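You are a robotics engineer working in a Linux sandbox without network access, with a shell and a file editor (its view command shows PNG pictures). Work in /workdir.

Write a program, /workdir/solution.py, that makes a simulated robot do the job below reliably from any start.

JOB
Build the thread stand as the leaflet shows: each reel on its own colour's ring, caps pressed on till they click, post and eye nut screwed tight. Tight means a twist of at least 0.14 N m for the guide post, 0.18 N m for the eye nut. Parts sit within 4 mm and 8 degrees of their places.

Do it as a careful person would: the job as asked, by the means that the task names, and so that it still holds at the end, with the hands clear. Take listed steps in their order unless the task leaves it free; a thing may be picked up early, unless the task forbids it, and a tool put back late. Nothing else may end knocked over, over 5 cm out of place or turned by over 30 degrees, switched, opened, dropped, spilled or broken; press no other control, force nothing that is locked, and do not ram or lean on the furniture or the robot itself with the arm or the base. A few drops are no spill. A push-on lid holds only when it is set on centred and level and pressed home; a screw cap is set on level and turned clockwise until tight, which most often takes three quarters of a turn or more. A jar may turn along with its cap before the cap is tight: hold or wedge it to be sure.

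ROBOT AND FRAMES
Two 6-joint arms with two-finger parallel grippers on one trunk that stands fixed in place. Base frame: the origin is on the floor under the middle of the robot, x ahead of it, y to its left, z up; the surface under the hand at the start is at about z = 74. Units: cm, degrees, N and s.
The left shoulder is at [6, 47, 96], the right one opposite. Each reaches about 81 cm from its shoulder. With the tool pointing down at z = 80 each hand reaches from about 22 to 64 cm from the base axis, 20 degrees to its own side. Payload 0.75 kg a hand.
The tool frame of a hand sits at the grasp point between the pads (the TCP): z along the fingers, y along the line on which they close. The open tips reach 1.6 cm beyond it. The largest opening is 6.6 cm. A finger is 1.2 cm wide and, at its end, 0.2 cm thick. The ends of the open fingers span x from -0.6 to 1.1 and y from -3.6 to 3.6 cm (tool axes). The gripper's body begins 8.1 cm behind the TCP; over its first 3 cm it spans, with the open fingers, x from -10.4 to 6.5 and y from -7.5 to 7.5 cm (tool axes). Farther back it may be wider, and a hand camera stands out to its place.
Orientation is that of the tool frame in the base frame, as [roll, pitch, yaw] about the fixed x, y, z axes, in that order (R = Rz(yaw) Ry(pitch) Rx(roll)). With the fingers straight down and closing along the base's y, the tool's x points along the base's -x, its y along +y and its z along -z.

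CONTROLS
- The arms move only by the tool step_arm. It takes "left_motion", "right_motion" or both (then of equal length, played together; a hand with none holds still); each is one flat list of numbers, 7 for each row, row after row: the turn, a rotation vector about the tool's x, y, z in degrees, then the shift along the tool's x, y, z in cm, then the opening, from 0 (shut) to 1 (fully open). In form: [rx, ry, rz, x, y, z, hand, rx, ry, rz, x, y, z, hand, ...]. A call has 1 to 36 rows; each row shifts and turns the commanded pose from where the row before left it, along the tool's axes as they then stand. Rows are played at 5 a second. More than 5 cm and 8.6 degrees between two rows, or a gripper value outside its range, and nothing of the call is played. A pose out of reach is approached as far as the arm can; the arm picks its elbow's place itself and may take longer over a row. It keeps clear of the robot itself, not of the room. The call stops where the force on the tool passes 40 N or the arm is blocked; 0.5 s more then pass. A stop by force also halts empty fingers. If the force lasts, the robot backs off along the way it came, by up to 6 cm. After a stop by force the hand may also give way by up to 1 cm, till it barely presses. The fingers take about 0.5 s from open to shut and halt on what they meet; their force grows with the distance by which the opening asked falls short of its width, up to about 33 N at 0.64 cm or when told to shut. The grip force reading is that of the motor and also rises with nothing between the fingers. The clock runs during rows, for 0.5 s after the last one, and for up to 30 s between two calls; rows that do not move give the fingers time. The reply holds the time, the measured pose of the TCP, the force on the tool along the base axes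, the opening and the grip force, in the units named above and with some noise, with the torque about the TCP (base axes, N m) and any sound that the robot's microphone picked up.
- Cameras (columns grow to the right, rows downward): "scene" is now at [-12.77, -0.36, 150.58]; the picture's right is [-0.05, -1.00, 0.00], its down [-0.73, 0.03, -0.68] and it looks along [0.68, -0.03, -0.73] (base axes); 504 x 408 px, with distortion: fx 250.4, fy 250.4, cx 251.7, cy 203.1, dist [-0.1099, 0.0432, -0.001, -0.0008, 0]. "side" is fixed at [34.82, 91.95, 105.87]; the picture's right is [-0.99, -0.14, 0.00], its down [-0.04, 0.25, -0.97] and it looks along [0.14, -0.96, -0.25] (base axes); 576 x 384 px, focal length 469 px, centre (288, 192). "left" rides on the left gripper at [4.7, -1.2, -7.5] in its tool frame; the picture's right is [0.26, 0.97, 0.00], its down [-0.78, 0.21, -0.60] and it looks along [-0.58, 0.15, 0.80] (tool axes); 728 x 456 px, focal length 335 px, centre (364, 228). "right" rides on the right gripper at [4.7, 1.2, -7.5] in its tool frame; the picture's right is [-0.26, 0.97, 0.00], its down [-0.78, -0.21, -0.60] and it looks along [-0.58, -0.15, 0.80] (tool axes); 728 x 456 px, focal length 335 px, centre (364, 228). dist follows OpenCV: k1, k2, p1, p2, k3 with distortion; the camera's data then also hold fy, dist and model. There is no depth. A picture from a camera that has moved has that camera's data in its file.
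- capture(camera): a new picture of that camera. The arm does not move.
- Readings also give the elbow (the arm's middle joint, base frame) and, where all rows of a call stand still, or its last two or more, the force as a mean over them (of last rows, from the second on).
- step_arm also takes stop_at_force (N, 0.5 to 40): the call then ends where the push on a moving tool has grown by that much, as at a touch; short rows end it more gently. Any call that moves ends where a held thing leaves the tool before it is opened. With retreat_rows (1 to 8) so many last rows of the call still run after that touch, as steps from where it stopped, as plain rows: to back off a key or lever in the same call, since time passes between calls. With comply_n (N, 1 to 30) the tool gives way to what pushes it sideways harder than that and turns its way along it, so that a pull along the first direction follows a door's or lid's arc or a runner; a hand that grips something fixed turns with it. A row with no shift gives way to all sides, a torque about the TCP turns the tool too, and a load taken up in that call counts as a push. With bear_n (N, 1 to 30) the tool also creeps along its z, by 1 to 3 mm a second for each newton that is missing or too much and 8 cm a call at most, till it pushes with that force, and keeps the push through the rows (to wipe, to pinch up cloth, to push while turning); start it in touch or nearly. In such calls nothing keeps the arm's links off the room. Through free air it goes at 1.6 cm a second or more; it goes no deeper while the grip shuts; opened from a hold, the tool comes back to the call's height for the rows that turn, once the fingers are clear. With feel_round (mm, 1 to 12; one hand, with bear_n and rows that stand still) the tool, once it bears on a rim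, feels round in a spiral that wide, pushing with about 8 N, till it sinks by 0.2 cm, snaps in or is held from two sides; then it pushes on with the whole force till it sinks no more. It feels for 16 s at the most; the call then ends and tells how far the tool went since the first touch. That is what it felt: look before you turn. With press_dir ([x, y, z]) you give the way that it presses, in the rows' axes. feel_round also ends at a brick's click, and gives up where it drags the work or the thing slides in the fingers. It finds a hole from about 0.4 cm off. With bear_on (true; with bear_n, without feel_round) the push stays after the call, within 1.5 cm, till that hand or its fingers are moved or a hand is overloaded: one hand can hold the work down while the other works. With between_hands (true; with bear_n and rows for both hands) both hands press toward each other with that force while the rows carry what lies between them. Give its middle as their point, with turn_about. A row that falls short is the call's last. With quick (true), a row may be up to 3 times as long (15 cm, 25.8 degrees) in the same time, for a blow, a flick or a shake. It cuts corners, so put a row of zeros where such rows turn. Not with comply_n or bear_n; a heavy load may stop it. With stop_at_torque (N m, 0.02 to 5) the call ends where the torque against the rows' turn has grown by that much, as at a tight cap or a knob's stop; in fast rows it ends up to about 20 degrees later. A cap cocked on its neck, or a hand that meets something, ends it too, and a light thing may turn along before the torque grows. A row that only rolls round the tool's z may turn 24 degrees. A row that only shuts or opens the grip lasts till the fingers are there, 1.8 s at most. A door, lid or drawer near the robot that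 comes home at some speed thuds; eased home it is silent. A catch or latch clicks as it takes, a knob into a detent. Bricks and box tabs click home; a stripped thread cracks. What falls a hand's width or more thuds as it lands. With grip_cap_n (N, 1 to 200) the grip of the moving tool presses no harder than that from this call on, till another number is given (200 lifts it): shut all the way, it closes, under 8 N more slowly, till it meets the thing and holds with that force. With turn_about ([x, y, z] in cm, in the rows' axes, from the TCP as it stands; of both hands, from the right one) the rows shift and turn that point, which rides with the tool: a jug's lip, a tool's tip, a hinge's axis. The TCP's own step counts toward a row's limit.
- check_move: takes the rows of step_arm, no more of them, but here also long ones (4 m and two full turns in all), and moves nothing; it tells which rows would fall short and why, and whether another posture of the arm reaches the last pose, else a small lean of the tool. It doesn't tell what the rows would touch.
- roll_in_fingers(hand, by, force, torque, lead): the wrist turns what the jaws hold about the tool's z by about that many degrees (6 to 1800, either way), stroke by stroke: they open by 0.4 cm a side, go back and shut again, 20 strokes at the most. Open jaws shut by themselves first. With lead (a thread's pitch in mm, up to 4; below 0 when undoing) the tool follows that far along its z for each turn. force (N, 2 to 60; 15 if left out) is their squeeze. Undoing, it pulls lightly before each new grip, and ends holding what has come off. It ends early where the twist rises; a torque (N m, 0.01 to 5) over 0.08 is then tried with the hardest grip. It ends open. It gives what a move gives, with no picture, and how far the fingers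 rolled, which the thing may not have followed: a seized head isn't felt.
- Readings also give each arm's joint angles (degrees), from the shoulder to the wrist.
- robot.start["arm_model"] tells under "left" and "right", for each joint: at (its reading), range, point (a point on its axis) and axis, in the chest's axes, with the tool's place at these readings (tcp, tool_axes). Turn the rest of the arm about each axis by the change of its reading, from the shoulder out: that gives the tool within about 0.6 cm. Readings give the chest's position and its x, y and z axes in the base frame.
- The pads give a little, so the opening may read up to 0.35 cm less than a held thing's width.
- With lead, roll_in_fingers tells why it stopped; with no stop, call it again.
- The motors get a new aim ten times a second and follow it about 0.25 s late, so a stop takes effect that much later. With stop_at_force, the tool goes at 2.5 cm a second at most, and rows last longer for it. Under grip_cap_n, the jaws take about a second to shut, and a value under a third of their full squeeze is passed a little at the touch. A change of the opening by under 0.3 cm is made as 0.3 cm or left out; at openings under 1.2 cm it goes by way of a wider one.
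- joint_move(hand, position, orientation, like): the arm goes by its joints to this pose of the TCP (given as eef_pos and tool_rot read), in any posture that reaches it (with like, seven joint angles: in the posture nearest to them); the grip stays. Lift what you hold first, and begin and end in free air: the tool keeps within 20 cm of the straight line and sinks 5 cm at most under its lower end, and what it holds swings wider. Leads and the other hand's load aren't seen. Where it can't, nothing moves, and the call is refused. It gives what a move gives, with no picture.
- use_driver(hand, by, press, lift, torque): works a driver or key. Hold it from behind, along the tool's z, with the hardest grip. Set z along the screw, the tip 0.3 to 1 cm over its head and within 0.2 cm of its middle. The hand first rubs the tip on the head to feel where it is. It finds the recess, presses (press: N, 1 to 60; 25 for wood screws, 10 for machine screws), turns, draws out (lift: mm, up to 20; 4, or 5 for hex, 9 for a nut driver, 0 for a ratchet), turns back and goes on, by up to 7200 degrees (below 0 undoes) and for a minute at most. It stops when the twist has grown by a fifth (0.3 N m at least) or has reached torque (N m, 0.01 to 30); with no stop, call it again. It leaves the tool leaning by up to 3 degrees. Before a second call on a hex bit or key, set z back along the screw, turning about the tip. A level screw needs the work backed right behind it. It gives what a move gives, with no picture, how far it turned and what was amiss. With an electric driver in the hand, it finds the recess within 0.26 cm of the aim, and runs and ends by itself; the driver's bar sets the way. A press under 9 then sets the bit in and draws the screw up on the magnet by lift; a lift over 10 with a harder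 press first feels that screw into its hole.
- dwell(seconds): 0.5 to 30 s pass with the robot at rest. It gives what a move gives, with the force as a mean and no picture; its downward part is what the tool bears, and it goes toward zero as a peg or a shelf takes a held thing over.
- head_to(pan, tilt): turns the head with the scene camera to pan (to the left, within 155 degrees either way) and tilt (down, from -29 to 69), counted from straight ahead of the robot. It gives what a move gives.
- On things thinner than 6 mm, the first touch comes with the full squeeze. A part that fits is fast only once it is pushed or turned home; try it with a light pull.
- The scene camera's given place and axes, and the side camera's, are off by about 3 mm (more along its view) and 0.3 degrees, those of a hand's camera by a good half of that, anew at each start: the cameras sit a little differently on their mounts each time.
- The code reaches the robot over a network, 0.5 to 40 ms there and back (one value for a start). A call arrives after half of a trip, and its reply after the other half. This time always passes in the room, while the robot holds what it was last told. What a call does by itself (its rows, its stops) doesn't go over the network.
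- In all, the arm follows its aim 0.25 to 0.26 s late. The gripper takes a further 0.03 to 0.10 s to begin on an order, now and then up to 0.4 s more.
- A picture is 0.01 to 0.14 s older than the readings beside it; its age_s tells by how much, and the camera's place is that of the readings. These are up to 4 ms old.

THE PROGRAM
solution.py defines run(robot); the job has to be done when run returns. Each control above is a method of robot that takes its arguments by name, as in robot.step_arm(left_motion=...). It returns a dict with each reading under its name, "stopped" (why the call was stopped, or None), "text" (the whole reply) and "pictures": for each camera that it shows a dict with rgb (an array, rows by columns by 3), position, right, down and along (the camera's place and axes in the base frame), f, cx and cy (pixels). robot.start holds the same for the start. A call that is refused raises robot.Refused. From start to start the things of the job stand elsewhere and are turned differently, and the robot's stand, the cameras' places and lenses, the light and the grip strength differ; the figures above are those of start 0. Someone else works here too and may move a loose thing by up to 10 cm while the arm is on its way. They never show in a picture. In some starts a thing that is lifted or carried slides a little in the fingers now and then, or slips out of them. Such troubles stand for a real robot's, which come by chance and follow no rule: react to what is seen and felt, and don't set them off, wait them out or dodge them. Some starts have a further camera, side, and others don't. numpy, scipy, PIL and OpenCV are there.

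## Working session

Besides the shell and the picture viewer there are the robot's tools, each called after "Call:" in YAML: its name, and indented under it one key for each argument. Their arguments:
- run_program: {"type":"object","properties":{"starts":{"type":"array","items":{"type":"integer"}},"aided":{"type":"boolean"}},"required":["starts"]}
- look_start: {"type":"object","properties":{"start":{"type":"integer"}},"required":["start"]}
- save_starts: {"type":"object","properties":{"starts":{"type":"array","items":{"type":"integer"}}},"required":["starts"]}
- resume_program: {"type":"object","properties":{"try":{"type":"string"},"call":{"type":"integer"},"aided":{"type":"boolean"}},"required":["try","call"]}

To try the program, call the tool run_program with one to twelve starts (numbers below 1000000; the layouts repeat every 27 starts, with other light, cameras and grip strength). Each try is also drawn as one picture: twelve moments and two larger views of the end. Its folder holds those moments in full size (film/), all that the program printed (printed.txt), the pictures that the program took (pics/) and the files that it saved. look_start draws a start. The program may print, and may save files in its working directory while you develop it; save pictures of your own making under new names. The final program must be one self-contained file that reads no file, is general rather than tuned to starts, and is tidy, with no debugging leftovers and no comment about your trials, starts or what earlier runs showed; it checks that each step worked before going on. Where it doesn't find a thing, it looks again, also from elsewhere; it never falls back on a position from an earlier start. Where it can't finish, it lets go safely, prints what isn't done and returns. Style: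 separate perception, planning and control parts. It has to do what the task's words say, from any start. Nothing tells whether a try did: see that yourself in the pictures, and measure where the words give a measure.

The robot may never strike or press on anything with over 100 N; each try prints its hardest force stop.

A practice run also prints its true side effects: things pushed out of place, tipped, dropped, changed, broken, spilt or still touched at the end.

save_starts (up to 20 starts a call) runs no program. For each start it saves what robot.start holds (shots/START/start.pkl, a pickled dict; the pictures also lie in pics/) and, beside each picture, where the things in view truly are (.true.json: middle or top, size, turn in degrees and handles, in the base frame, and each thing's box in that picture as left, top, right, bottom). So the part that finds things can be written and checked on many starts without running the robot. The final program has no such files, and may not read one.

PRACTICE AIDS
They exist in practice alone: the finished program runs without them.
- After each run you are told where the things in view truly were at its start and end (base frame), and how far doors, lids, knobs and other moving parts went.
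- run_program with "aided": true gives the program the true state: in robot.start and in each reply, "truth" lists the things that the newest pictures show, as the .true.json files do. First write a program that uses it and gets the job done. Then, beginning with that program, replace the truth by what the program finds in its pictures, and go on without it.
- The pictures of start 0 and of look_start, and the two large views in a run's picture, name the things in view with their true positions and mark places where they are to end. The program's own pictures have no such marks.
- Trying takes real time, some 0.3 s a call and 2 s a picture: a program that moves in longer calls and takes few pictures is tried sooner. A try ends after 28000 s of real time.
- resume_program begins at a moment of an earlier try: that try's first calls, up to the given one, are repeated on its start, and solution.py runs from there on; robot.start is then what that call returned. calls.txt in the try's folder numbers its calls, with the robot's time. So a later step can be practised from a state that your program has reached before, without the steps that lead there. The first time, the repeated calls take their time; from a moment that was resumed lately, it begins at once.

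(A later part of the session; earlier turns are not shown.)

```bash
cd /workdir; cat src/a_head.py src/b_kin.py src/c_shapes.py
```

```text
"""Builds the thread stand with a two-armed robot.

Units are cm, radians (degrees where named so) and newtons.  The file has five
parts: kinematics, shapes, perception, planning and control; the job is at the end.
"""
import collections
import copy
import functools
import itertools
import math

import cv2
import numpy as np
from numpy.lib.stride_tricks import sliding_window_view
from scipy.optimize import least_squares
from scipy.spatial import ConvexHull
from scipy.spatial.transform import Rotation

UP = np.array([0.0, 0.0, 1.0])
SIDES = ("left", "right")


# =============================================================================
# Kinematics
# =============================================================================

def unit(v):
    return v / np.linalg.norm(v, axis=-1, keepdims=True)


def exp_rot(w):
    return Rotation.from_rotvec(w).as_matrix()


def log_rot(R):
    return Rotation.from_matrix(R).as_rotvec()


def rot_y(a):
    c, s = np.cos(a), np.sin(a)
    o = np.zeros_like(c)
    return np.stack([c, o, s, o, o + 1, o, -s, o, c], -1).reshape(*o.shape, 3, 3)


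def rot_z(a):
    c, s = np.cos(a), np.sin(a)
    o = np.zeros_like(c)
    return np.stack([c, -s, o, s, c, o, o, o, o + 1], -1).reshape(*o.shape, 3, 3)


def inverse(R):
    return np.swapaxes(R, -1, -2)


def level(heading):
    """The level direction with this heading."""
    return rot_z(heading)[..., 0]


def angle_between(a, b):
    return math.acos(np.clip(unit(a) @ unit(b), -1, 1))


def frame_about(axis):
    """Axes whose z is the given one and whose y lies level."""
    y = unit(np.cross(UP, axis)) if abs(axis[2]) < 0.9999 else unit(np.cross(axis, [1.0, 0, 0]))
    return np.array([np.cross(y, axis), y, axis]).T


def turn_onto(a, b):
    """The least turn that takes direction a to direction b."""
    normal = np.cross(a, b)
    return exp_rot(normal * angle_between(a, b) / max(np.linalg.norm(normal), 1e-9))


def tool_rot(heading, lean):
    """Fingers down, then leaning so that they point toward the heading."""
    return rot_z(heading) @ rot_y(np.pi - lean)


def grid(*ranges):
    """Every combination of the values, as one flat array for each range."""
    return [g.ravel() for g in np.meshgrid(*ranges, indexing="ij")]


def picture_axes(picture):
    u, _, vt = np.linalg.svd(np.array([picture["right"], picture["down"], picture["along"]]).T)
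    return u @ vt


def tool_reading(reply, side):
    R = Rotation.from_euler("xyz", reply[side + "_tool_rot"], degrees=True).as_matrix()
    return np.array(reply[side + "_eef_pos"]), R


class Chain:
    """One arm.  Joint vectors, single or stacked, hold what the motors read; `error`
    holds how the real arm differs: 6 joint zeros, the shoulder's shift (3) and tilt (2),
    and the hand camera's shift (3) and turn (3) on its mount."""

    ELBOW_BEND = math.atan2(6, 30)
    LOW = np.radians([-100, -90, 26, -150, 14, -165])
    HIGH = np.radians([100, 68, 160, 150, 120, 165])

    def __init__(self, start, side):
        model = start["arm_model"][side]
        point = np.array(model["point"])
        self.shoulder = point[1] + start["chest position"]
        self.upper = np.linalg.norm(point[3] - point[1])
        self.fore = np.linalg.norm(point[5] - point[3])
        self.hand = np.linalg.norm(model["tcp"] - point[5])
        self.error = np.zeros(17)
        p, R = tool_reading(start, side)
        eye = start["pictures"][side]
        self.eye_at = R.T @ (eye["position"] - p)
        self.eye_rot = R.T @ picture_axes(eye)

    def ideal_links(self, q):
        """Elbow, wrist, TCP and tool axes of the ideal arm."""
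        A = rot_z(q[..., 0])
        elbow = self.shoulder + self.upper * (A @ rot_y(q[..., 1] + self.ELBOW_BEND))[..., 2]
        A = A @ rot_y(q[..., 1] + q[..., 2])
        wrist = elbow + self.fore * A[..., 2]
        R = A @ rot_z(q[..., 3]) @ rot_y(q[..., 4]) @ rot_z(q[..., 5])
        return elbow, wrist, wrist + self.hand * R[..., 2], R

    def ideal_pose(self, q):
        return self.ideal_links(q)[2:]

    def ideal_joints(self, p, R):
        """Inverse kinematics of the ideal arm; beyond its reach the arm is stretched out."""
        x, y, z = np.moveaxis(p - self.hand * R[..., 2] - self.shoulder, -1, 0)
        cosine = (x * x + y * y + z * z - self.upper ** 2 - self.fore ** 2) / (2 * self.upper * self.fore)
        bend = np.arccos(np.clip(cosine, -1, 1))
        q1 = np.arctan2(y, x)
        q2 = (np.arctan2(np.hypot(x, y), z) - self.ELBOW_BEND
              - np.arctan2(self.fore * np.sin(bend), self.upper + self.fore * np.cos(bend)))
        q3 = bend + self.ELBOW_BEND
        M = inverse(rot_z(q1) @ rot_y(q2 + q3)) @ R
        return np.stack([q1, q2, q3, np.arctan2(M[..., 1, 2], M[..., 0, 2]),
                         np.arccos(np.clip(M[..., 2, 2], -1, 1)), np.arctan2(M[..., 2, 1], -M[..., 2, 0])], -1)

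    def pose(self, q, error=None):
        """Where the tool truly is at these readings."""
        e = self.error if error is None else error
        p, R = self.ideal_pose(q + e[:6])
        tilt = exp_rot([e[9], e[10], 0])
        return self.shoulder + e[6:9] + (p - self.shoulder) @ tilt.T, tilt @ R

    def eye(self, q, error=None):
        """Where the hand camera truly is at these readings."""
        e = self.error if error is None else error
        p, R = self.pose(q, e)
        return p + R @ (self.eye_at + e[11:14]), R @ exp_rot(e[14:17]) @ self.eye_rot

    def solve(self, p, R):
        """The readings that truly put the tool there; see `allows`."""
        e = self.error
        tilt = exp_rot([-e[9], -e[10], 0])
        return self.ideal_joints(self.shoulder + (p - self.shoulder - e[6:9]) @ tilt.T, tilt @ R) - e[:6]

    def slack(self, q):
        """How far the joints are from their limits; below 0 the pose is not to be had."""
        return np.minimum(q - self.LOW, self.HIGH - q).min(-1)

    def jacobian(self, q, point):
        """Shift of a point that rides with the tool, and the tool's turn, per joint."""
        q = q + self.error[:6]
        elbow, wrist, _, R = self.ideal_links(q)
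        A = rot_z(q[0])
        B = A @ rot_y(q[1] + q[2]) @ rot_z(q[3])
        axes = np.array([UP, A[:, 1], A[:, 1], B[:, 2], B[:, 1], R[:, 2]])
        pivots = np.array([self.shoulder, self.shoulder, elbow, wrist, wrist, wrist]) + self.error[6:9]
        return np.vstack([np.cross(axes, point - pivots).T, axes.T])


# =============================================================================
# Shapes
# =============================================================================

class Block:
    """A convex solid given by its corners."""

    def __init__(self, corners, planes=None):
        self.corners = np.asarray(corners, float)
        if planes is None:
            planes = np.unique(ConvexHull(self.corners).equations.round(5), axis=0)
        self.planes = planes

    @classmethod
    def box(cls, x, y, z):
        return cls(list(itertools.product(x, y, z)))

    def placed(self, at, rot):
        normals = self.planes[:, :3] @ rot.T
        return Block(at + self.corners @ rot.T, np.c_[normals, self.planes[:, 3] - normals @ at])

    @functools.lru_cache(64)
    def dots(self, spacing):
        """Its corners, and points about that far apart between them."""
        between = np.vstack([np.linspace(a, b, int(np.linalg.norm(b - a) / spacing) + 2)
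                             for a, b in itertools.combinations(self.corners, 2)])
        between = between[self.gap(between) > -0.01]
        first = np.unique(np.floor(between / spacing), axis=0, return_index=True)[1]
        return np.vstack([self.corners, between[first]])

    def gap(self, points):
        return (points @ self.planes[:, :3].T + self.planes[:, 3]).max(-1)

    def hides(self, points, eye):
        """Does it stand between each point and the eye?"""
        near = points @ self.planes[:, :3].T + self.planes[:, 3] - 0.05
        far = self.planes[:, :3] @ eye + self.planes[:, 3] - 0.05
        cross = near / np.where(np.abs(near - far) < 1e-9, 1e-9, near - far)
        enter = np.where((near > 0) & (far <= 0), cross, 0).max(1)
        leave = np.where((near <= 0) & (far > 0), cross, 1).min(1)
        return (enter < leave) & ~((near > 0) & (far > 0)).any(1)


class Shape:
    """A turned solid.  Its outline (radius, height) runs from the underside round
    the outside to the top; `creases` names the corners that show as lines.  `eye` is
    the outer radius of a ring that stands on its top."""

    CELL = 0.02

    def __init__(self, name, outline, creases, eye=0):
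        self.name = name
        outline = np.array(outline, float)
        self.length = outline[:, 1].max() + 2 * eye
        arc = np.linspace(0.5, np.pi, 6)
        self.eye = np.c_[eye * np.sin(arc), self.length / 2 - eye * (1 + np.cos(arc))] if eye else None
        self.radius = outline[:, 0].max()
        self.outline = outline - [0, self.length / 2]
        self.creases = creases
        step = np.roll(outline, -1, 0) - outline
        self.normals = unit(np.c_[step[:, 1], -step[:, 0]])
        size = np.ceil(np.array([self.radius + 0.5, self.length + 1]) / self.CELL).astype(int)
        solid = np.zeros(size[::-1], np.uint8)
        cv2.fillPoly(solid, [np.round((outline + [0, 0.5]) / self.CELL).astype(np.int32)], 1)
        self.field = self.CELL * (cv2.distanceTransform(1 - solid, cv2.DIST_L2, 5)
                                  - cv2.distanceTransform(solid, cv2.DIST_L2, 5))

    @functools.cache
    def dots(self, spacing):
        hull = self.outline if self.eye is None else np.vstack([self.outline[:-1], self.eye])
        rims = np.vstack([np.linspace(a, b, int(np.linalg.norm(b - a) / spacing) + 2)[1:]
                          for a, b in zip(hull, hull[1:])])
        return np.vstack([circle(r, z, int(2 * np.pi * r / spacing) + 1)[0] for r, z in rims])

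    def gap(self, r, z):
        z = z + self.length / 2 + 0.5
        rows, columns = self.field.shape
        i = np.clip(z / self.CELL + 0.5, 0, rows - 1).astype(int)
        j = np.minimum(r / self.CELL + 0.5, columns - 1).astype(int)
        return self.field[i, j] + np.hypot(z - i * self.CELL, r - j * self.CELL)


SPINDLE = Shape("spindle", [(0, 0), (0.4, 0), (0.49, 0.12), (0.49, 1.45), (0.71, 1.45), (0.71, 6.66), (0.43, 7.45),
                            (0.285, 7.45), (0.285, 8.14), (0.16, 8.3), (0, 8.3)], (4, 6, 7))
REEL = Shape("reel", [(0.845, 0), (0.99, 0), (0.99, 0.43), (1.12, 0.43), (1.37, 0.66), (1.37, 5.14), (1.12, 5.37),
                      (0.99, 5.37), (0.99, 5.8), (0.845, 5.8)], (0, 1, 2, 7, 8, 9))
CAP = Shape("cap", [(0, 0), (1.2, 0), (1.245, 0.06), (1.245, 1.0), (1.215, 1.1), (0, 1.1)], (1, 4))
DISC = Shape("disc", [(0.34, 0), (1.7, 0), (1.82, 0.14), (1.82, 0.66), (1.63, 0.89), (0.48, 0.9), (0.34, 0.73)],
             (1, 3, 4, 5, 6))
NUT = Shape("nut", [(0, 0), (1.17, 0), (1.25, 0.08), (1.25, 1.18), (0.9, 1.39), (0, 1.42)], (1, 3), eye=0.84)
POST = Shape("post", [(0, 0), (0.895, 0), (0.895, 1.4), (0.49, 1.85), (0.49, 10.7), (1.26, 10.7), (1.26, 13.42),
                      (1.1, 13.53), (0.275, 13.53), (0.275, 15.1), (0.19, 15.2), (0, 15.2)], (1, 2, 5, 6, 8))
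STUD = Shape("stud", [(0, 0), (0.39, 0), (0.39, 0.9), (0.28, 1.1), (0, 1.1)], (1, 3))


def circle(radius, height, count):
    """Points of a circle round the z axis and its tangents there."""
    a = (np.arange(count) + 0.5) * 2 * np.pi / count
    c, s = np.cos(a), np.sin(a)
    return np.c_[radius * c, radius * s, np.full(count, height)], np.c_[-s, c, 0 * a]


class Part:
    """A shape at a place; `at` is its middle and the z of `rot` its axis."""

    def __init__(self, shape, at, axis=UP, kind=None):
        self.shape, self.kind = shape, kind
        self.at = np.array(at, float)
        self.rot = frame_about(unit(np.array(axis, float)))

    @property
    def axis(self):
        return self.rot[:, 2]

    def along(self, height):
        """The point of its axis that far from its lower end."""
        return self.at + (height - self.shape.length / 2) * self.axis

    def resting(self, floor):
        """The height of its middle when it rests on a floor."""
        return floor + self.at[2] - self.dots(0.6)[:, 2].min()

    def placed(self, at, rot):
        return Part(self.shape, at + rot @ self.at, rot @ self.axis, self.kind)

    def dots(self, spacing):
        """Points about that far apart all over it."""
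        return self.at + self.shape.dots(spacing) @ self.rot.T

    def gap(self, points):
        d = points - self.at
        z = d @ self.axis
        return self.shape.gap(np.sqrt(np.maximum(np.einsum("...i,...i", d, d) - z * z, 0)), z)

    def hides(self, points, eye):
        rays = unit(eye - points)
        reach = math.hypot(self.shape.radius, self.shape.length / 2)
        nearest = np.einsum("ij,ij->i", self.at - points, rays)
        travel = np.maximum(nearest - reach, 0.1)
        hidden = np.zeros(len(points), bool)
        for least in np.geomspace(0.1, reach / 4, 16):
            gap = self.gap(points + travel[:, None] * rays)
            hidden |= gap < -0.015
            travel += np.maximum(gap, least)
        return hidden

    def lines(self, eye, spacing):
        """Points of the lines that it shows to an eye, and the lines' directions."""
        shape = self.shape
        e = self.rot.T @ (eye - self.at)
        off, toward = max(math.hypot(e[0], e[1]), 1e-6), math.atan2(e[1], e[0])
        points, tangents = [], []
        for i, (r, z) in enumerate(shape.outline):
            if r == 0:
                continue
            p, t = circle(r, z, int(np.clip(2 * np.pi * r / spacing, 10, 56)))
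            outward = p[:, :2] @ e[:2] / r - r
            (ar, az), (br, bz) = shape.normals[i - 1], shape.normals[i]
            before, after = ar * outward + az * (e[2] - z) > 0, br * outward + bz * (e[2] - z) > 0
            shown = (before & after) if i in shape.creases else np.zeros(len(p), bool)
            if ar * bz - az * br > 0:
                shown |= before != after
            points.append(p[shown])
            tangents.append(t[shown])
            r2, z2 = shape.outline[(i + 1) % len(shape.outline)]
            cosine = (r - bz * (e[2] - z) / br) / off if br > 0.3 else 2
            count = int(math.hypot(r2 - r, z2 - z) / spacing + 0.5)
            if abs(cosine) < 1 and count:
                share = (np.arange(count)[:, None] + 0.5) / count
                for a in (toward - math.acos(cosine), toward + math.acos(cosine)):
                    c, s = math.cos(a), math.sin(a)
                    step = np.array([(r2 - r) * c, (r2 - r) * s, z2 - z])
                    points.append([r * c, r * s, z] + share * step)
                    tangents.append(np.tile(unit(step), (count, 1)))
        points, tangents = self.at + np.vstack(points) @ self.rot.T, np.vstack(tangents) @ self.rot.T
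        shown = ~self.hides(points, eye)
        return points[shown], tangents[shown]


class Base:
    """The stand's base; `at` is the middle of its top."""

    COLOURS = ("green", "blue", "silver", "teal")
    HOLES = 4.21 * np.array([[1, 1, 0], [1, -1, 0], [-1, -1, 0], [-1, 1, 0]])
    RING = (1.565, 2.32)
    HEIGHT = 3.2
    BODY = Block.box((-7.5, 7.5), (-7.5, 7.5), (-HEIGHT, 0))

    def __init__(self, at, rot):
        self.at, self.rot = np.array(at, float), rot

    def hole(self, colour):
        return self.at + self.rot @ self.HOLES[self.COLOURS.index(colour)]

    def inside(self, points):
        """How far inside its border the points lie, seen from above."""
        return (7.5 - np.abs((points - self.at) @ self.rot)[..., :2]).min(-1)

    def solids(self):
        return [self.BODY.placed(self.at, self.rot), Part(STUD, self.at + STUD.length / 2 * UP)]

    def lines(self, eye, spacing):
        rings = [circle(r, 0, 36) for r in self.RING]
        points = np.vstack([hole + p for hole in self.HOLES for p, _ in rings])
        tangents = np.vstack([t for _ in self.HOLES for _, t in rings])
        return self.at + points @ self.rot.T, tangents @ self.rot.T


class Mat:
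    """The felted board that the kit comes on, with the spindles' rack and the post's
    peg; `at` is the middle of its top."""

    HALF = np.array([15.0, 35.0])
    THICK = 1.1
    BODY = Block.box((-HALF[0], HALF[0]), (-HALF[1], HALF[1]), (-THICK, 0))
    RACK = Block.box((5.5, 8.5), (11.5, 31.5), (0, 1.55))
    SPINDLES = np.array([[7, y, 0.1] for y in (14, 19, 24, 29)])
    PEG = np.array([7, -14, 0])

    def __init__(self, at, rot):
        self.at, self.rot = np.array(at, float), rot

    def solids(self):
        peg = Part(STUD, self.at + self.rot @ self.PEG + STUD.length / 2 * UP)
        return [self.BODY.placed(self.at, self.rot), self.RACK.placed(self.at, self.rot), peg]

    def inside(self, points):
        """How far inside its border the points lie, seen from above."""
        return (self.HALF - np.abs((points - self.at) @ self.rot)[..., :2]).min(-1)

    def lines(self, eye, spacing):
        corners = np.array([[1, 1, 0], [1, -1, 0], [-1, -1, 0], [-1, 1, 0]]) * np.r_[self.HALF - 0.25, 0]
        sides = np.roll(corners, -1, 0) - corners
        points = (corners[:, None] + np.linspace(0.03, 0.97, 50)[:, None] * sides[:, None]).reshape(-1, 3)
        return self.at + points @ self.rot.T, np.repeat(unit(sides), 50, 0) @ self.rot.T


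class Gripper:
    """The hand's solids in its tool frame."""

    WIDEST = 6.6
    PAD = np.array([0.35, 0.0, 1.5])       # where parts are taken, midway between the fingers' end edges
    BLADE = Block([(x, y, 1.5) for x in (-0.03, 0.97) for y in (0, 0.25)]
                  + [(x, y, -4.3) for x in (-1.0, 2.35) for y in (0.45, 2.5)])
    ROOT = Block([(x, y, -4.3) for x in (-1.0, 2.35) for y in (0.45, 2.5)] + [(3.25, y, -5.5) for y in (0.7, 3.5)]
                 + [(x, y, -8.1) for x in (-1.7, 3.25) for y in (0.7, 4.2)])
    BODY = [Block.box((-3, 2.5), (-7.5, 7.5), (-12, -8.1)), Block.box((-10.4, -2), (-4, 4), (-14, -8.1)),
            Block.box((2.5, 6.5), (-3, 3), (-11, -7.2)), Block.box((-3.5, 3.5), (-3.5, 3.5), (-24, -11))]

    @staticmethod
    def on_pad(points):
        """How far inside the pads' outline the points lie."""
        x, back = points[..., 0], 1.5 - points[..., 2]
        return np.min([back, x + 0.15 + 0.17 * back, 0.97 + 0.24 * back - x, 2 - back], 0)

    @classmethod
    def fingers(cls, opening, blocks=(BLADE, ROOT)):
        return [block.placed(np.array([0, sign * opening / 2, 0]), np.diag([1.0, sign, 1]))
                for block in blocks for sign in (1, -1)]

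    @classmethod
    @functools.cache
    def dots(cls, opening):
        """Points that stand for the blades, and sparser ones for the rest."""
        return (np.vstack([b.dots(0.7) for b in cls.fingers(opening, [cls.BLADE])]),
                np.vstack([b.dots(2.0) for b in cls.fingers(opening, [cls.ROOT]) + cls.BODY]))


def link(a, b, half):
    """A square bar from a to b."""
    return Block.box((-half, half), (-half, half), (-half, np.linalg.norm(b - a) + half)).placed(a, frame_about(unit(b - a)))


class Seat:
    """Where a part belongs: on the base, or on top of the part in the seat `host`."""

    DEPTH = {SPINDLE: 1.45, REEL: 6.85, CAP: 0.8, POST: 1.1, DISC: 1.67, NUT: 0.77}     # how far each goes in or on

    def __init__(self, bench, kind, shape, colour=None, host=None):
        self.bench, self.kind, self.shape, self.colour, self.host = bench, kind, shape, colour, host
        self.depth = self.DEPTH[shape]
        self.part = None

    def __str__(self):
        return {SPINDLE: f"spindle in the {self.colour} ring", REEL: f"{self.colour} reel",
                CAP: f"cap on the {self.colour} reel", POST: "guide post", DISC: "tension disc", NUT: "eye nut"}[self.shape]

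    def mouth(self):
        """Where the part's lower end first meets what takes it."""
        if self.host:
            return self.host.part.along(self.host.shape.length)
        return self.bench.base.hole(self.colour) if self.colour else self.bench.base.at + STUD.length * UP

    def filled(self, lift=0.0):
        return Part(self.shape, self.mouth() + (self.shape.length / 2 - self.depth + lift) * UP, UP, self.kind)


class Bench:
    """What is known of the table top."""

    TABLE = 74.0
    FELT = TABLE + Mat.THICK
    BASE_TOP = FELT + Base.HEIGHT
    TRUNK = Block.box((-30, 18.5), (-80, 80), (60, 83.5))

    def __init__(self, mat, base, leaflet):
        self.mat, self.base, self.leaflet = mat, base, leaflet
        self.loose = []
        spindles = [Seat(self, "spindle", SPINDLE, colour) for colour in Base.COLOURS]
        post = Seat(self, "post", POST)
        self.steps = [spindles, [Seat(self, s.colour, REEL, s.colour, s) for s in spindles],
                      [Seat(self, "cap", CAP, s.colour, s) for s in spindles],
                      [post], [Seat(self, "disc", DISC, host=post)], [Seat(self, "nut", NUT, host=post)]]
        self.seats = sum(self.steps, [])

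    def stocked(self):
        """The spindles in their rack and the post on its peg, as the kit comes."""
        feet = [(SPINDLE, foot) for foot in Mat.SPINDLES] + [(POST, Mat.PEG)]
        return [Part(shape, self.mat.at + self.mat.rot @ foot + shape.length / 2 * UP, UP, shape.name) for shape, foot in feet]

    def missing(self):
        """The kinds of which more are needed than are known to lie about."""
        needed = collections.Counter(seat.kind for seat in self.seats if not seat.part)
        return list(needed - collections.Counter(part.kind for part in self.loose))

    def move_base(self, base):
        turn = base.rot @ self.base.rot.T
        for seat in self.seats:
            if seat.part:
                seat.part = seat.part.placed(base.at - turn @ self.base.at, turn)
        self.base = base

    def solids(self, *without):
        fixed = [self.TRUNK, *self.leaflet, *self.mat.solids(), *([] if self.base in without else self.base.solids())]
        return fixed + [part for part in self.loose + [s.part for s in self.seats] if part and part not in without]

    def screens(self, *without):
        """What may hide a part.  The mat is left out, as parts may seem to lie a little in it."""
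        return [s for s in self.solids(*without) if isinstance(s, Part) or s.corners[:, 2].max() > self.FELT + 1]

    def floor(self, points):
        return np.where(self.mat.inside(points) > 0, self.FELT, self.TABLE)
```

```bash
cd /workdir; cat src/e_view.py src/f_find.py
```

```text
# =============================================================================
# Perception
# =============================================================================

class View:
    """A picture without distortion, the place of its camera, and the robot's own
    solids that stand in it."""

    def __init__(self, picture, at, rot, own=()):
        self.rgb, self.at, self.rot, self.own = picture["rgb"], at, rot, list(own)
        self.focal = picture["f"]
        self.centre = np.array([picture["cx"], picture["cy"]]) - 0.5
        if np.any(picture.get("dist", 0)):
            lens = np.array([[self.focal, 0, self.centre[0]], [0, picture["fy"], self.centre[1]], [0, 0, 1]])
            self.focal, self.centre = 2 * self.focal, 2 * self.centre
            ideal = np.array([[self.focal, 0, self.centre[0]], [0, self.focal, self.centre[1]], [0, 0, 1]])
            size = (2 * self.rgb.shape[1], 2 * self.rgb.shape[0])
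            maps = cv2.initUndistortRectifyMap(lens, np.array(picture["dist"], float), None, ideal, size, cv2.CV_32FC1)
            self.rgb = cv2.remap(self.rgb, *maps, cv2.INTER_CUBIC)

    def project(self, points):
        c = (points - self.at) @ self.rot
        return self.centre + self.focal * c[..., :2] / np.maximum(c[..., 2:], 0.1)

    def ray(self, pixel):
        d = (np.asarray(pixel, float) - self.centre) / self.focal
        return unit(np.concatenate([d, np.ones_like(d[..., :1])], -1)) @ self.rot.T

    def on_level(self, pixel, z):
        ray = self.ray(pixel)
        return self.at + ray * (z - self.at[2]) / ray[..., 2:]

    def sample(self, pixels):
        flat = pixels.reshape(len(pixels), -1, 2).astype(np.float32)
        colours = cv2.remap(self.rgb, flat, None, cv2.INTER_LINEAR, borderMode=cv2.BORDER_REPLICATE)
        return colours.reshape(*pixels.shape[:-1], 3).astype(np.float32)

    def shows(self, points, solids=(), border=3):
        """Which points lie in the picture with nothing in front of them."""
        pixels = self.project(points)
        shown = np.all((pixels > border) & (pixels < np.array(self.rgb.shape[1::-1]) - 1 - border), 1)
        for solid in [*self.own, *solids]:
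            if shown.any():
                shown[shown] = ~solid.hides(points[shown], self.at)
        return shown

    def edges(self, thing, solids, reach):
        """Look across each line of the thing for edges, `reach` pixels to either side.
        Gives how each line moves with the thing, and the edges' offsets and strengths."""
        points, tangents = thing.lines(self.at, 4 * np.linalg.norm(thing.at - self.at) / self.focal)
        shown = self.shows(points, solids)
        points, tangents = points[shown], tangents[shown]
        steps = np.arange(-reach - 1.5, reach + 1.6, 0.5)
        if not len(points):
            return np.zeros((0, 6)), np.zeros((0, len(steps) - 6)), np.zeros((0, len(steps) - 6))
        pixels = self.project(points)
        along = unit(self.project(points + 0.01 * tangents) - pixels + 1e-9)
        normal = along[:, ::-1] * [1, -1]
        grid = (pixels[:, None, None] + steps[:, None, None] * normal[:, None, None]
                + np.arange(-1.5, 1.6)[:, None] * along[:, None, None])
        profile = self.sample(grid).mean(2)
        change = (profile[:, 4:] + profile[:, 3:-1] - profile[:, 1:-3] - profile[:, :-4]) / 3
        slope = np.linalg.norm(change, axis=2) / (6 + 0.03 * profile[:, 2:-2].mean(2))
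        left, middle, right = slope[:, :-2], slope[:, 1:-1], slope[:, 2:]
        peak = (middle > left) & (middle >= right)
        offsets = steps[3:-3] + 0.25 * peak * (left - right) / np.minimum(left - 2 * middle + right, -1e-6)
        strengths = peak * middle ** 3 / (middle ** 3 + 1)
        c = (points - self.at) @ self.rot
        push = np.c_[normal, -np.einsum("ij,ij->i", normal, c[:, :2]) / c[:, 2]] * self.focal / c[:, 2:] @ self.rot.T
        return np.c_[push, np.cross(points - thing.at, push)], offsets, strengths


class HandView(View):
    """A hand camera's picture, with the joint readings that it was taken at."""

    def __init__(self, picture, chain, q, width):
        super().__init__(picture, *chain.eye(q))
        self.chain, self.q, self.width = chain, q, width
        self.update()

    def update(self):
        """Place the camera by what is now known of the arm."""
        self.at, self.rot = self.chain.eye(self.q)
        self.own = [finger.placed(*self.chain.pose(self.q)) for finger in Gripper.fingers(self.width)]
        return self


class Fit:
    """Moves a thing till its lines lie on the pictures' edges.  `spread` says how far
    it may shift and turn from where it was, along the axes `frame`."""

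    NOISE = 1.0     # pixels; neighbouring points of a line err together

    def __init__(self, thing, views, solids, spread, reaches=(6, 3, 2), frame=np.eye(3)):
        axes = np.kron(np.eye(2), frame)
        prior = axes @ np.diag(1 / np.square(spread)) @ axes.T
        at, rot = thing.at.copy(), thing.rot.copy()
        for reach in reaches:
            moves, offsets, strengths = map(np.vstack, zip(*[v.edges(thing, solids, reach) for v in views]))
            gone = np.r_[thing.at - at, log_rot(thing.rot @ rot.T)]
            step = np.zeros(6)
            for width in np.geomspace(reach / 2, max(0.6, reach / 5), 6):
                weights = strengths * np.exp(-0.5 * np.square((offsets - (moves @ step)[:, None]) / width))
                total = weights.sum(1) + 1e-9
                trust = total / (total + 0.25) / max(self.NOISE, width) ** 2
                self.information = moves.T @ (moves * trust[:, None])
                pull = moves.T @ (trust * (weights * offsets).sum(1) / total)
                step = np.linalg.solve(self.information + prior, pull - prior @ gone)
            thing.at, thing.rot = thing.at + step[:3], exp_rot(step[3:]) @ thing.rot
        near = strengths * np.exp(-0.5 * np.square((offsets - (moves @ step)[:, None]) / 0.8))
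        self.thing, self.count = thing, len(moves)
        self.support = near.max(1).sum() / (self.count + 5)
        self.doubt = np.sqrt(np.diag(np.linalg.inv(self.information + prior)))


class Plan:
    """A picture laid out flat on a level, as seen from above; rows run along x."""

    def __init__(self, view, centre, half, z, cell):
        self.view, self.cell = view, cell
        x, y = (c + np.arange(-int(h / cell), int(h / cell) + 1) * cell for c, h in zip(centre, half))
        self.points = np.stack(np.broadcast_arrays(x[:, None], y, z), -1)
        self.tone = np.log(view.sample(view.project(self.points)) + 8)

    def kernel(self, half):
        """Offsets (x, y) of the cells of a filter that reaches that far."""
        steps = np.arange(-int(half / self.cell), int(half / self.cell) + 1) * self.cell
        return np.stack(np.meshgrid(steps, steps, indexing="ij"), -1)

    @staticmethod
    def contrast(image, inner, outer):
        kernel = (inner / inner.sum() - outer / outer.sum()).astype(np.float32)
        return cv2.filter2D(image, -1, kernel, borderType=cv2.BORDER_REPLICATE)

    def shifted(self, image, offset):
        move = np.array([[1, 0, -offset[1] / self.cell], [0, 1, -offset[0] / self.cell]])
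        return cv2.warpAffine(image, move, image.shape[1::-1])

    def cells(self, points):
        """Row and column, not rounded, in which the picture shows each point."""
        eye, corner = self.view.at, self.points[0, 0]
        return (eye + (points - eye) * (eye[2] - corner[2]) / (eye[2] - points[:, 2:]) - corner)[:, :2] / self.cell

    def cover(self, dots):
        """The cells that a solid with these points covers."""
        dots = dots[dots[:, 2] < self.view.at[2] - 0.5]
        mask = np.zeros(self.points.shape[:2], np.uint8)
        if len(dots):
            cv2.fillConvexPoly(mask, cv2.convexHull(np.round(4 * self.cells(dots)[:, ::-1]).astype(np.int32)), 1, shift=2)
        return mask > 0

    def peak(self, image):
        cell = np.unravel_index(image.argmax(), image.shape)
        return image[cell], self.points[cell]


WORK_MIDDLE, WORK_HALF = (53, 0), (33, 62)
RING_TONES = np.array([[-0.22, 0.72, 0.03], [-0.45, 0.11, 1.15], [0.46, 0.75, 1.01], [-0.3, 0.6, 0.85]])


def find_base(view, centre, half, rises=(0,), yaws=np.radians(np.arange(0, 360, 4))):
    """The base by its four rings, whose colours stand out from the wood round them."""
    best = (0, None)
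    for rise in rises:
        plan = Plan(view, centre, half, Bench.BASE_TOP + rise, 0.3)
        r = np.linalg.norm(plan.kernel(3), axis=-1)
        step = plan.contrast(plan.tone, (r > 1.65) & (r < 2.25), (r > 2.5) & (r < 3))
        rings = []
        for tone in RING_TONES:
            share = step @ tone / (tone @ tone)
            stray = np.linalg.norm(step - share[..., None] * tone, axis=-1) / np.linalg.norm(tone)
            rings.append(np.clip(share - stray, 0, 1).astype(np.float32))
        for yaw in yaws:
            found = [plan.shifted(ring, rot_z(yaw) @ hole) for ring, hole in zip(rings, Base.HOLES)]
            score, at = plan.peak(sum(np.sqrt(f) for f in found))
            if score > best[0]:
                best = (score, Base(at, rot_z(yaw)))
    return best[1] if best[0] > 1.7 else None


def find_mat(view):
    """The mat by its border, where grey felt meets the table's wood."""
    plan = Plan(view, WORK_MIDDLE, WORK_HALF, Bench.FELT, 0.5)
    grey = plan.tone[..., 2] - plan.tone[..., 0]
    grey = np.clip((grey - np.percentile(grey, 25)) / 0.3, 0, 1)
    offsets = plan.kernel(42)
    best = (0, None)
    for yaw in np.radians(np.arange(-30, 31, 1.5)):
        inside = (Mat.HALF - np.abs(offsets @ rot_z(yaw)[:2, :2])).min(-1)
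        score, at = plan.peak(plan.contrast(grey, (inside > 0) & (inside < 2), (inside < 0) & (inside > -2)))
        if score > best[0]:
            best = (score, Mat(at, rot_z(yaw)))
    return best[1] if best[0] > 0.25 else None


def find_leaflet(view, mat):
    """The leaflet, a big white sheet that leans back from its lower edge, as solids."""
    plan = Plan(view, WORK_MIDDLE, WORK_HALF, Bench.TABLE, 0.5)
    felt = np.median(plan.tone[mat.inside(plan.points) > 2], 0)
    tone = plan.tone - felt
    white = (tone[..., 0] - tone[..., 2] < 0.2) & (tone[..., 2] > 0.1) & (mat.inside(plan.points) < -1.5)
    white = cv2.morphologyEx((white & (plan.points[..., 0] > mat.at[0])).astype(np.uint8), cv2.MORPH_CLOSE, np.ones((3, 3)))
    white = cv2.morphologyEx(white, cv2.MORPH_OPEN, np.ones((3, 3)))
    _, labels, stats, _ = cv2.connectedComponentsWithStats(white)
    sheet = (white > 0) & (stats[labels, cv2.CC_STAT_AREA] * plan.cell ** 2 > 40)
    if sheet.sum() * plan.cell ** 2 < 200:
        return []
    columns = np.flatnonzero(sheet.any(0))
    edge = plan.points[sheet.argmax(0)[columns], columns]
    turns = rot_z(np.radians(np.arange(-40, 41)))
    depths = edge @ turns[..., 0].T
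    turn = turns[(np.abs(depths - np.percentile(depths, 30, 0)) < 0.6).sum(0).argmax()]
    edge = edge @ turn
    front = np.percentile(edge[:, 0], 30)
    ends = edge[edge[:, 0] < front + 8, 1]
    corners = [(front + back, y, Bench.TABLE + up) for back, up in ((-0.5, 0), (5, 31), (20, 31), (20, 0))
               for y in (ends.min() - 1, ends.max() + 1)]
    return [Block(np.array(corners) @ turn.T)]


class Calibration:
    """Learns how both arms differ from their readings, from what their cameras see of
    the base.  The base may have stood in several places."""

    ARM_SPREAD = np.r_[np.radians([2.5] * 6), [0.5] * 3, np.radians([0.25] * 2), [0.12] * 3, np.radians([0.2] * 3)]
    ARM_NOISE = np.diag(np.square([0.035] * 3 + [0.001] * 3))

    def __init__(self, chains):
        self.chains = chains
        self.sightings = {side: [] for side in chains}
        self.guess = np.zeros(34)
        self.spread = np.tile(self.ARM_SPREAD, 2)
        self.values = self.guess.copy()

    def add_place(self, base, spread):
        place = [*base.at[:2], math.atan2(base.rot[1, 0], base.rot[0, 0])]
        self.guess, self.values = np.r_[self.guess, place], np.r_[self.values, place]
        self.spread = np.r_[self.spread, spread, spread, 0.03 * spread]

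    def add(self, side, view, fit):
        axes = np.kron(np.eye(2), view.rot)
        doubt = np.linalg.inv(axes.T @ fit.information @ axes) + self.ARM_NOISE
        self.sightings[side].append((view.q, len(self.values) - 3, (fit.thing.at - view.at) @ view.rot,
                                     view.rot.T @ fit.thing.rot, np.linalg.cholesky(np.linalg.inv(doubt)).T))
        self.values = least_squares(self.misses, self.values, x_scale=self.spread, loss="soft_l1", f_scale=3,
                                    max_nfev=12).x
        for chain, error in zip(self.chains.values(), self.values[:34].reshape(2, 17)):
            chain.error = error

    def misses(self, values):
        misses = [(values - self.guess) / self.spread]
        for (side, chain), error in zip(self.chains.items(), values[:34].reshape(2, 17)):
            if self.sightings[side]:
                q, place, at, rot, weight = map(np.array, zip(*self.sightings[side]))
                eye_at, eye_rot = chain.eye(q, error)
                base_at = np.c_[values[place], values[place + 1], np.full(len(q), Bench.BASE_TOP)]
                miss = np.c_[np.einsum("ni,nij->nj", base_at - eye_at, eye_rot) - at,
                             log_rot(inverse(eye_rot) @ rot_z(values[place + 2]) @ inverse(rot))]
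                misses.append(np.einsum("nij,nj->ni", weight, miss).ravel())
        return np.concatenate(misses)

    @property
    def base(self):
        x, y, yaw = self.values[-3:]
        return Base([x, y, Bench.BASE_TOP], rot_z(yaw))
```

```bash
cd /workdir; cat src/g_loose.py src/h_plan.py
```

```text
# Each kind of part: its shape, its tone against the felt (brightness, red over green and
# blue over green, all as logarithms), and how much that varies.
KINDS = {
    "spindle": (SPINDLE, (-0.1, 0.17, -0.3), (0.45, 0.08, 0.14)),
    "green": (REEL, (-1.6, -0.9, -1.1), (0.7, 0.4, 0.45)),
    "blue": (REEL, (-1.6, -0.55, 1.0), (0.7, 0.35, 0.4)),
    "silver": (REEL, (-0.95, -0.1, 0.12), (0.36, 0.1, 0.1)),
    "teal": (REEL, (-1.6, -1.6, 0.18), (0.7, 0.7, 0.25)),
    "cap": (CAP, (0.45, -0.03, 0.07), (0.2, 0.07, 0.09)),
    "post": (POST, (-0.6, -0.15, 0.25), (0.7, 0.12, 0.14)),
    "disc": (DISC, (-0.55, 0.9, 0.0), (0.5, 0.35, 0.25)),
    "nut": (NUT, (-0.8, 0.27, -0.75), (0.6, 0.14, 0.27)),
}
WOOD_TONE = np.array([-0.22, 0.18, -0.22])
TONE_AXES = np.array([[1 / 3, 1, 0], [1 / 3, -1, -1], [1 / 3, 0, 1]])

# The tilts of its axis, in degrees, at which a shape rests on a flat floor and against an edge.
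TILTS = {SPINDLE: ((0, 90), (80, 100)), REEL: ((0, 90), (70,)), CAP: ((0, 90), (20, 38)),
         POST: ((0, 88), (80, 96)), DISC: ((0,), (15, 30)), NUT: ((0, 90, 114), (25, 70))}


def likely_axes(shape, on_edge):
    """The ways in which a loose part may lie."""
    flat, leaning = TILTS[shape]
    step = min(20, 60 / shape.length)
    axes = [UP]
    for tilt in flat[1:] + leaning * on_edge:
        turn = 180 if tilt == 90 and shape in (REEL, CAP) else 360
        axes += list((rot_z(np.radians(np.arange(0, turn, step))) @ rot_y(np.radians(tilt)))[..., 2])
    return axes


class Search(Plan):
    """Looks for loose parts in a region of a picture."""

    def __init__(self, view, bench, screens, centre, half, cell):
        super().__init__(view, centre, half, Bench.FELT + 1, cell)
        self.bench, self.screens = bench, screens
        self.colours = np.exp(self.tone)
        pixels = view.project(self.points)
        self.seen = np.all((pixels > 2) & (pixels < np.array(view.rgb.shape[1::-1]) - 3), -1)
        self.clear = self.seen.copy()
        for solid in view.own + screens:
            covered = self.seen & self.cover(solid.dots(1.0) if isinstance(solid, Part) or solid in view.own else solid.corners)
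            self.clear &= ~covered
            self.seen[covered] = ~solid.hides(self.points[covered], view.at)
        tone = self.tone @ TONE_AXES
        ground = tone - WOOD_TONE * (bench.mat.inside(view.on_level(pixels, Bench.FELT)) < 0)[..., None]
        felt = np.median(ground[self.clear], 0) if self.clear.any() else np.zeros(3)
        light = np.clip(128 + 100 * (ground[..., 0] - felt[0]) * self.clear, 0, 255).astype(np.uint8)
        light = (cv2.medianBlur(light, 2 * int(4 / cell) + 1) - 128.0) / 100
        felt = felt + light[..., None] * [1, 0, 0]
        self.tone = tone - felt
        self.headroom = np.log(263) - felt[..., 0]
        self.ground = np.abs((ground - felt) / [0.3, 0.1, 0.12]).max(-1) < 1

    @functools.lru_cache(16)
    def paint(self, kind):
        """How well each cell has the kind's colour, from 0 to 1."""
        _, tone, spread = KINDS[kind]
        off = (self.tone - tone) / spread
        if kind == "cap":
            off[..., 0] = np.minimum(self.tone[..., 0] / np.clip(self.headroom / 0.8, 0.3, 1) - tone[0], 0) / spread[0]
        return (np.exp(-0.5 * np.square(np.square(off).sum(-1) / 2.2)) * self.seen).astype(np.float32)

    def edges(self):
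        """For each of eight directions, where an edge runs that way."""
        colours = cv2.GaussianBlur(self.colours, (0, 0), 0.7)
        down, right = np.gradient(colours, axis=(0, 1))
        maps = []
        for c, s, _ in level(np.arange(8) * np.pi / 8):
            sharp = np.linalg.norm(c * right - s * down, axis=2) - 1.5 * np.linalg.norm(c * down + s * right, axis=2)
            sharp = np.maximum(sharp, 0) / (4 + 0.02 * colours.mean(2))
            maps.append(np.where(self.seen, cv2.dilate(sharp / (sharp + 1), np.ones((3, 3))), 0.3))
        return np.array(maps, np.float32)

    def spots(self, kind, most=6):
        """Places with the kind's colour and bare ground round them, the likeliest first."""
        shape = KINDS[kind][0]
        r = np.linalg.norm(self.kernel(4.5), axis=-1)
        paint = self.paint(kind) * self.clear
        score = self.contrast(paint, r < 0.85 * shape.radius, (r > 3.3) & (r < 4.5))
        bare = cv2.blur((self.ground | ~self.clear).astype(np.float32), r.shape)
        score *= np.clip(bare / 0.6, 0, 1) ** 2
        spots = []
        while len(spots) < most and score.max() > 0.12:
            value, at = self.peak(score)
            apart = np.linalg.norm(self.points - at, axis=-1)
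            blob = paint * (apart < max(shape.radius, shape.length / 2) + 0.6)
            spots.append((value, np.tensordot(blob, self.points, 2) / blob.sum()))
            score[apart < max(2.2 * shape.radius, shape.length / 2)] = 0
        return spots

    def guesses(self, kind, near, reach):
        """Slide the part, lying in each likely way, to where its lines and its colour
        agree best with the picture, at most `reach` from a place.  The best come first."""
        shape, n = KINDS[kind][0], int(reach / self.cell)
        layers = np.pad(np.vstack([self.edges, [self.paint(kind)]]), ((0, 0), (n, n), (n, n)))
        windows = sliding_window_view(layers, (2 * n + 1,) * 2, (1, 2))
        on_edge = abs(self.bench.mat.inside(near)) < reach + max(shape.radius, shape.length / 2)
        found = []
        for axis in likely_axes(shape, int(on_edge)):
            part = Part(shape, near, axis, kind)
            part.at[2] = part.resting(Bench.FELT - 0.4 if on_edge else self.bench.floor(near))
            points, tangents = part.lines(self.view.at, 0.3)
            ahead = self.cells(points + 0.01 * tangents) - self.cells(points)
            ways = np.round(np.arctan2(ahead[:, 1], ahead[:, 0]) * 8 / np.pi).astype(int) % 8
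            lines, skin = (np.clip(np.round(self.cells(p)).astype(int), 0, np.array(self.seen.shape) - 1).T
                           for p in (points, part.dots(0.8)))
            score = windows[(ways, *lines)].mean(0) * (0.3 + np.minimum(windows[(8, *skin)].mean(0), 0.6))
            shift = np.subtract(np.unravel_index(score.argmax(), score.shape), n) * self.cell
            ray = part.at + np.r_[shift, 0] - self.view.at
            if on_edge:
                floor = Bench.TABLE if self.bench.mat.inside(self.view.at + ray) < -0.5 else Bench.FELT
                ray *= (part.resting(floor) - self.view.at[2]) / ray[2]
            part.at = self.view.at + ray
            found.append((score.max(), part))
        return [part for _, part in sorted(found, key=lambda entry: -entry[0])]

    def match(self, part):
        """How well a part's outline agrees with the patch of its colour, from 0 to 1."""
        paint = self.paint(part.kind)
        inside = self.cover(part.dots(0.4)) & self.seen
        near = cv2.dilate(inside.astype(np.uint8), np.ones((int(2.0 / self.cell),) * 2)) > 0
        total, stray = paint[inside].sum(), paint[near & ~inside & self.clear].sum()
        return min(1, total / (0.3 * inside.sum() + 1)) * (0.4 + 0.6 * total / (total + stray + 1))


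def hollow(cap, views):
    """How much darker the middle of a cap's face is than the rest of it, for the face
    that the views show best, and whether that is the cap's top."""
    view = max(views, key=lambda v: abs(unit(v.at - cap.at) @ cap.axis))
    top = (view.at - cap.at) @ cap.axis > 0
    height = CAP.length / 2 * (1 if top else -1)
    middle, rim = (view.sample(view.project(cap.at + circle(r, height, 16)[0] @ cap.rot.T)).mean(1) for r in (0.17, 0.75))
    return 1 - np.percentile(middle, 30) / np.median(rim), top


def settle(part, bench):
    """Set a part's tilt right where it can only be resting on a flat floor."""
    tilts = np.radians([0, 180] + [90] * (part.shape in (REEL, CAP)))
    off = np.abs(tilts - angle_between(part.axis, UP))
    if off.min() < 0.23 and abs(bench.mat.inside(part.at)) > np.ptp(part.dots(1.0)[:, :2], axis=0).max() / 2:
        part.rot = frame_about((rot_z(math.atan2(*part.axis[1::-1])) @ rot_y(tilts[off.argmin()]))[:, 2])


def identify(kind, searches, near, reach):
    """The part that best explains what the pictures show near a place, and how well, from 0 to 1."""
    views, screens = [s.view for s in searches], searches[0].screens
    best = (0, None)
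    for search in searches:
        for part in search.guesses(kind, near, reach)[:4]:
            Fit(part, [search.view], screens, [0.3, 0.3, 0.2, 0.15, 0.15, 0.15], (5, 3))
            fit = Fit(part, views, screens, [0.5, 0.5, 0.5, 0.2, 0.2, 0.2], (10, 6, 4, 3, 2))
            score = fit.support * np.mean([s.match(part) for s in searches]) * min(1, fit.count / 40)
            best = max(best, (score, part), key=lambda entry: entry[0])
    if best[1]:
        settle(best[1], searches[0].bench)
    if kind == "cap" and best[1]:
        darker, top = hollow(best[1], views)
        if top == (darker > 0.1):
            best = (best[0], Part(CAP, best[1].at, -best[1].axis, kind))
    return best


def follow_up(part, views, screens, spread=0.4):
    """Fit a part that should be about where it was.  True if the pictures show it there."""
    fit = Fit(part, views, screens, [spread, spread, 0.25, 0.08, 0.08, 0.08], (12, 8, 5, 3, 2))
    return fit.support > 0.42 and fit.count > 25


def held_in(view, held, spread=0.2):
    """Where a part is between the fingers, in the tool frame, and how well it shows there."""
    p, R = view.chain.pose(view.q)
    best = None
    starts = itertools.product((0, -0.4, 0.4), (0, -0.4, 0.4), (0, -0.2, 0.2))
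    for x, z, pitch in starts:
        part = Part(held.shape, Gripper.PAD + [x, 0, z] + rot_y(pitch) @ (held.at - Gripper.PAD),
                    rot_y(pitch) @ held.axis, held.kind).placed(p, R)
        fit = Fit(part, [view], [], [spread, 0.1, spread, 0.04, 0.5 * spread, 0.04], (12, 8, 5, 3, 2), R)
        if best is None or fit.support > best.support + 0.05:
            best = fit
        if best.support > 0.6:
            break
    return best.thing.placed(-R.T @ p, R.T), best.support


# =============================================================================
# Planning
# =============================================================================

class Room:
    """The height of what stands on the table, for telling where a hand is free."""

    CELL = 0.2
    CORNER = np.array([0.0, -80.0])
    SIZE = (500, 800)

    def __init__(self, solids):
        self.height = np.full(self.SIZE, Bench.TABLE, np.float32)
        self.widened = {}
        for solid in solids:
            if isinstance(solid, Part):
                dots = solid.dots(0.12)
                np.maximum.at(self.height, self.cells(dots), dots[:, 2])
                continue
            rows, columns = self.cells(solid.corners)
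            span = np.s_[rows.min():rows.max() + 1, columns.min():columns.max() + 1]
            xy = self.CORNER + (np.moveaxis(np.mgrid[span], 0, -1) + 0.5) * self.CELL
            roofs = solid.planes[solid.planes[:, 2] > 0.01]
            top = (-(xy @ roofs[:, :2].T + roofs[:, 3]) / roofs[:, 2]).min(-1)
            under = solid.gap(np.dstack([xy, top])) < 0.01
            self.height[span] = np.maximum(self.height[span], top * under)

    def cells(self, points):
        cell = ((points[..., :2] - self.CORNER) / self.CELL).astype(np.int32)
        return np.clip(cell[..., 0], 0, self.SIZE[0] - 1), np.clip(cell[..., 1], 0, self.SIZE[1] - 1)

    def above(self, points, margin):
        """How high the points are above all that is within `margin` sideways."""
        size = 2 * round(margin / self.CELL) + 1
        if size not in self.widened:
            self.widened[size] = cv2.dilate(self.height, cv2.getStructuringElement(cv2.MORPH_ELLIPSE, (size, size)))
        return points[..., 2] - self.widened[size][self.cells(points)]

    def clearance(self, chain, q, opening, margin, held=None):
        """How far the hand could sink from each of these joint vectors."""
        p, R = chain.pose(q)
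        blades, rest = Gripper.dots(round(opening, 1))
        if held is not None:
            blades = np.vstack([blades, held.dots(0.6)])
        elbow, wrist, _, _ = chain.ideal_links(q + chain.error[:6])
        forearm = wrist[:, None] + np.linspace(0, 0.7, 8)[:, None] * (elbow - wrist)[:, None]
        return np.min([self.above(p[:, None] + blades @ inverse(R), margin).min(1),
                       self.above(p[:, None] + rest @ inverse(R), margin + 0.8).min(1) - 0.4,
                       self.above(forearm, 5).min(1) - 5], 0)


def rising(chain, q, height, step=1.0):
    """Joint vectors that take the tool straight up from q."""
    p, R = chain.pose(q)
    rises = np.linspace(0, height, int(abs(height) / step) + 2)
    return np.clip(chain.solve(p + rises[:, None] * UP, R), np.minimum(chain.LOW, q), np.maximum(chain.HIGH, q))


def between(chain, q0, q1):
    """Joint vectors from q0 to q1, closer together at both ends."""
    p, R = chain.ideal_pose(np.linspace(q0, q1, 9))
    steps = np.maximum(np.linalg.norm(np.diff(p, axis=0), axis=1) / 3.6,
                       np.linalg.norm(log_rot(inverse(R[:-1]) @ R[1:]), axis=1) / np.radians(7))
    t = np.linspace(0, 1, int(max(8 * steps.max(), np.abs(q1 - q0).max() / np.radians(8))) + 4)
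    return q0 + (t - 0.08 * np.sin(2 * np.pi * t))[:, None] * (q1 - q0)


def route(chain, room, q0, q1, opening, held=None, margin=1.5):
    """The lowest way up from q0, across, and down to q1, as three legs; None if there is none."""
    def free(path):
        fine = np.vstack([path, (path[1:] + path[:-1]) / 2])
        return room.clearance(chain, fine, opening, margin, held).min() > margin

    rises = (0, 1.5, 3, 5, 7, 10, 13, 17, 22)
    ups = [[leg for leg in (rising(chain, q, h, 2.0) for h in rises) if free(leg[-1:])] for q in (q0, q1)]
    for up, down in sorted(itertools.product(*ups), key=lambda legs: sum(chain.pose(leg[-1])[0][2] for leg in legs)):
        across = between(chain, up[-1], down[-1])
        if free(across):
            return up, across, down[::-1]
    return None


SIGHT = np.array([-0.34, 0.0, 0.94])    # the way from a hand's camera through the gap between its fingers


def viewpoints(chain, room, point, distances, margin, leans=(-30, -15, 0, 15, 30, 42)):
    """Joint vectors from which the hand's camera has the point in plain sight."""
    heading, lean, distance = grid(np.radians(np.arange(0, 360, 15)), np.radians(leans), distances)
    R = tool_rot(heading, lean)
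    sight = unit(SIGHT - [0, chain.eye_at[1] / 9, 0])
    eye = point - distance[:, None] * (R @ sight)
    p = eye - R @ chain.eye_at
    q = chain.solve(p, R)
    good = chain.slack(q) > 0.05
    good[good] = room.clearance(chain, q[good], Gripper.WIDEST, margin) > margin
    return q[good]


def effort(q0, q1):
    return np.abs((q1 - q0) * [2.5, 2, 1.5, 1, 1, 0.8]).max(-1) + 0.2 * np.abs(q1 - q0).sum(-1)


def unlike(choices, first, count):
    """So many of the joint vectors as differ most, in an order that is quick to go through."""
    chosen = [first]
    for _ in range(count):
        apart = np.linalg.norm((choices[:, None] - np.array(chosen)) * [2, 2, 2, 1, 1.5, 0.8], axis=-1).min(1)
        chosen.append(choices[apart.argmax()])
    tour = [chosen.pop(0)]
    while chosen:
        tour.append(chosen.pop(int(effort(tour[-1], np.array(chosen)).argmin())))
    return tour[1:]
```

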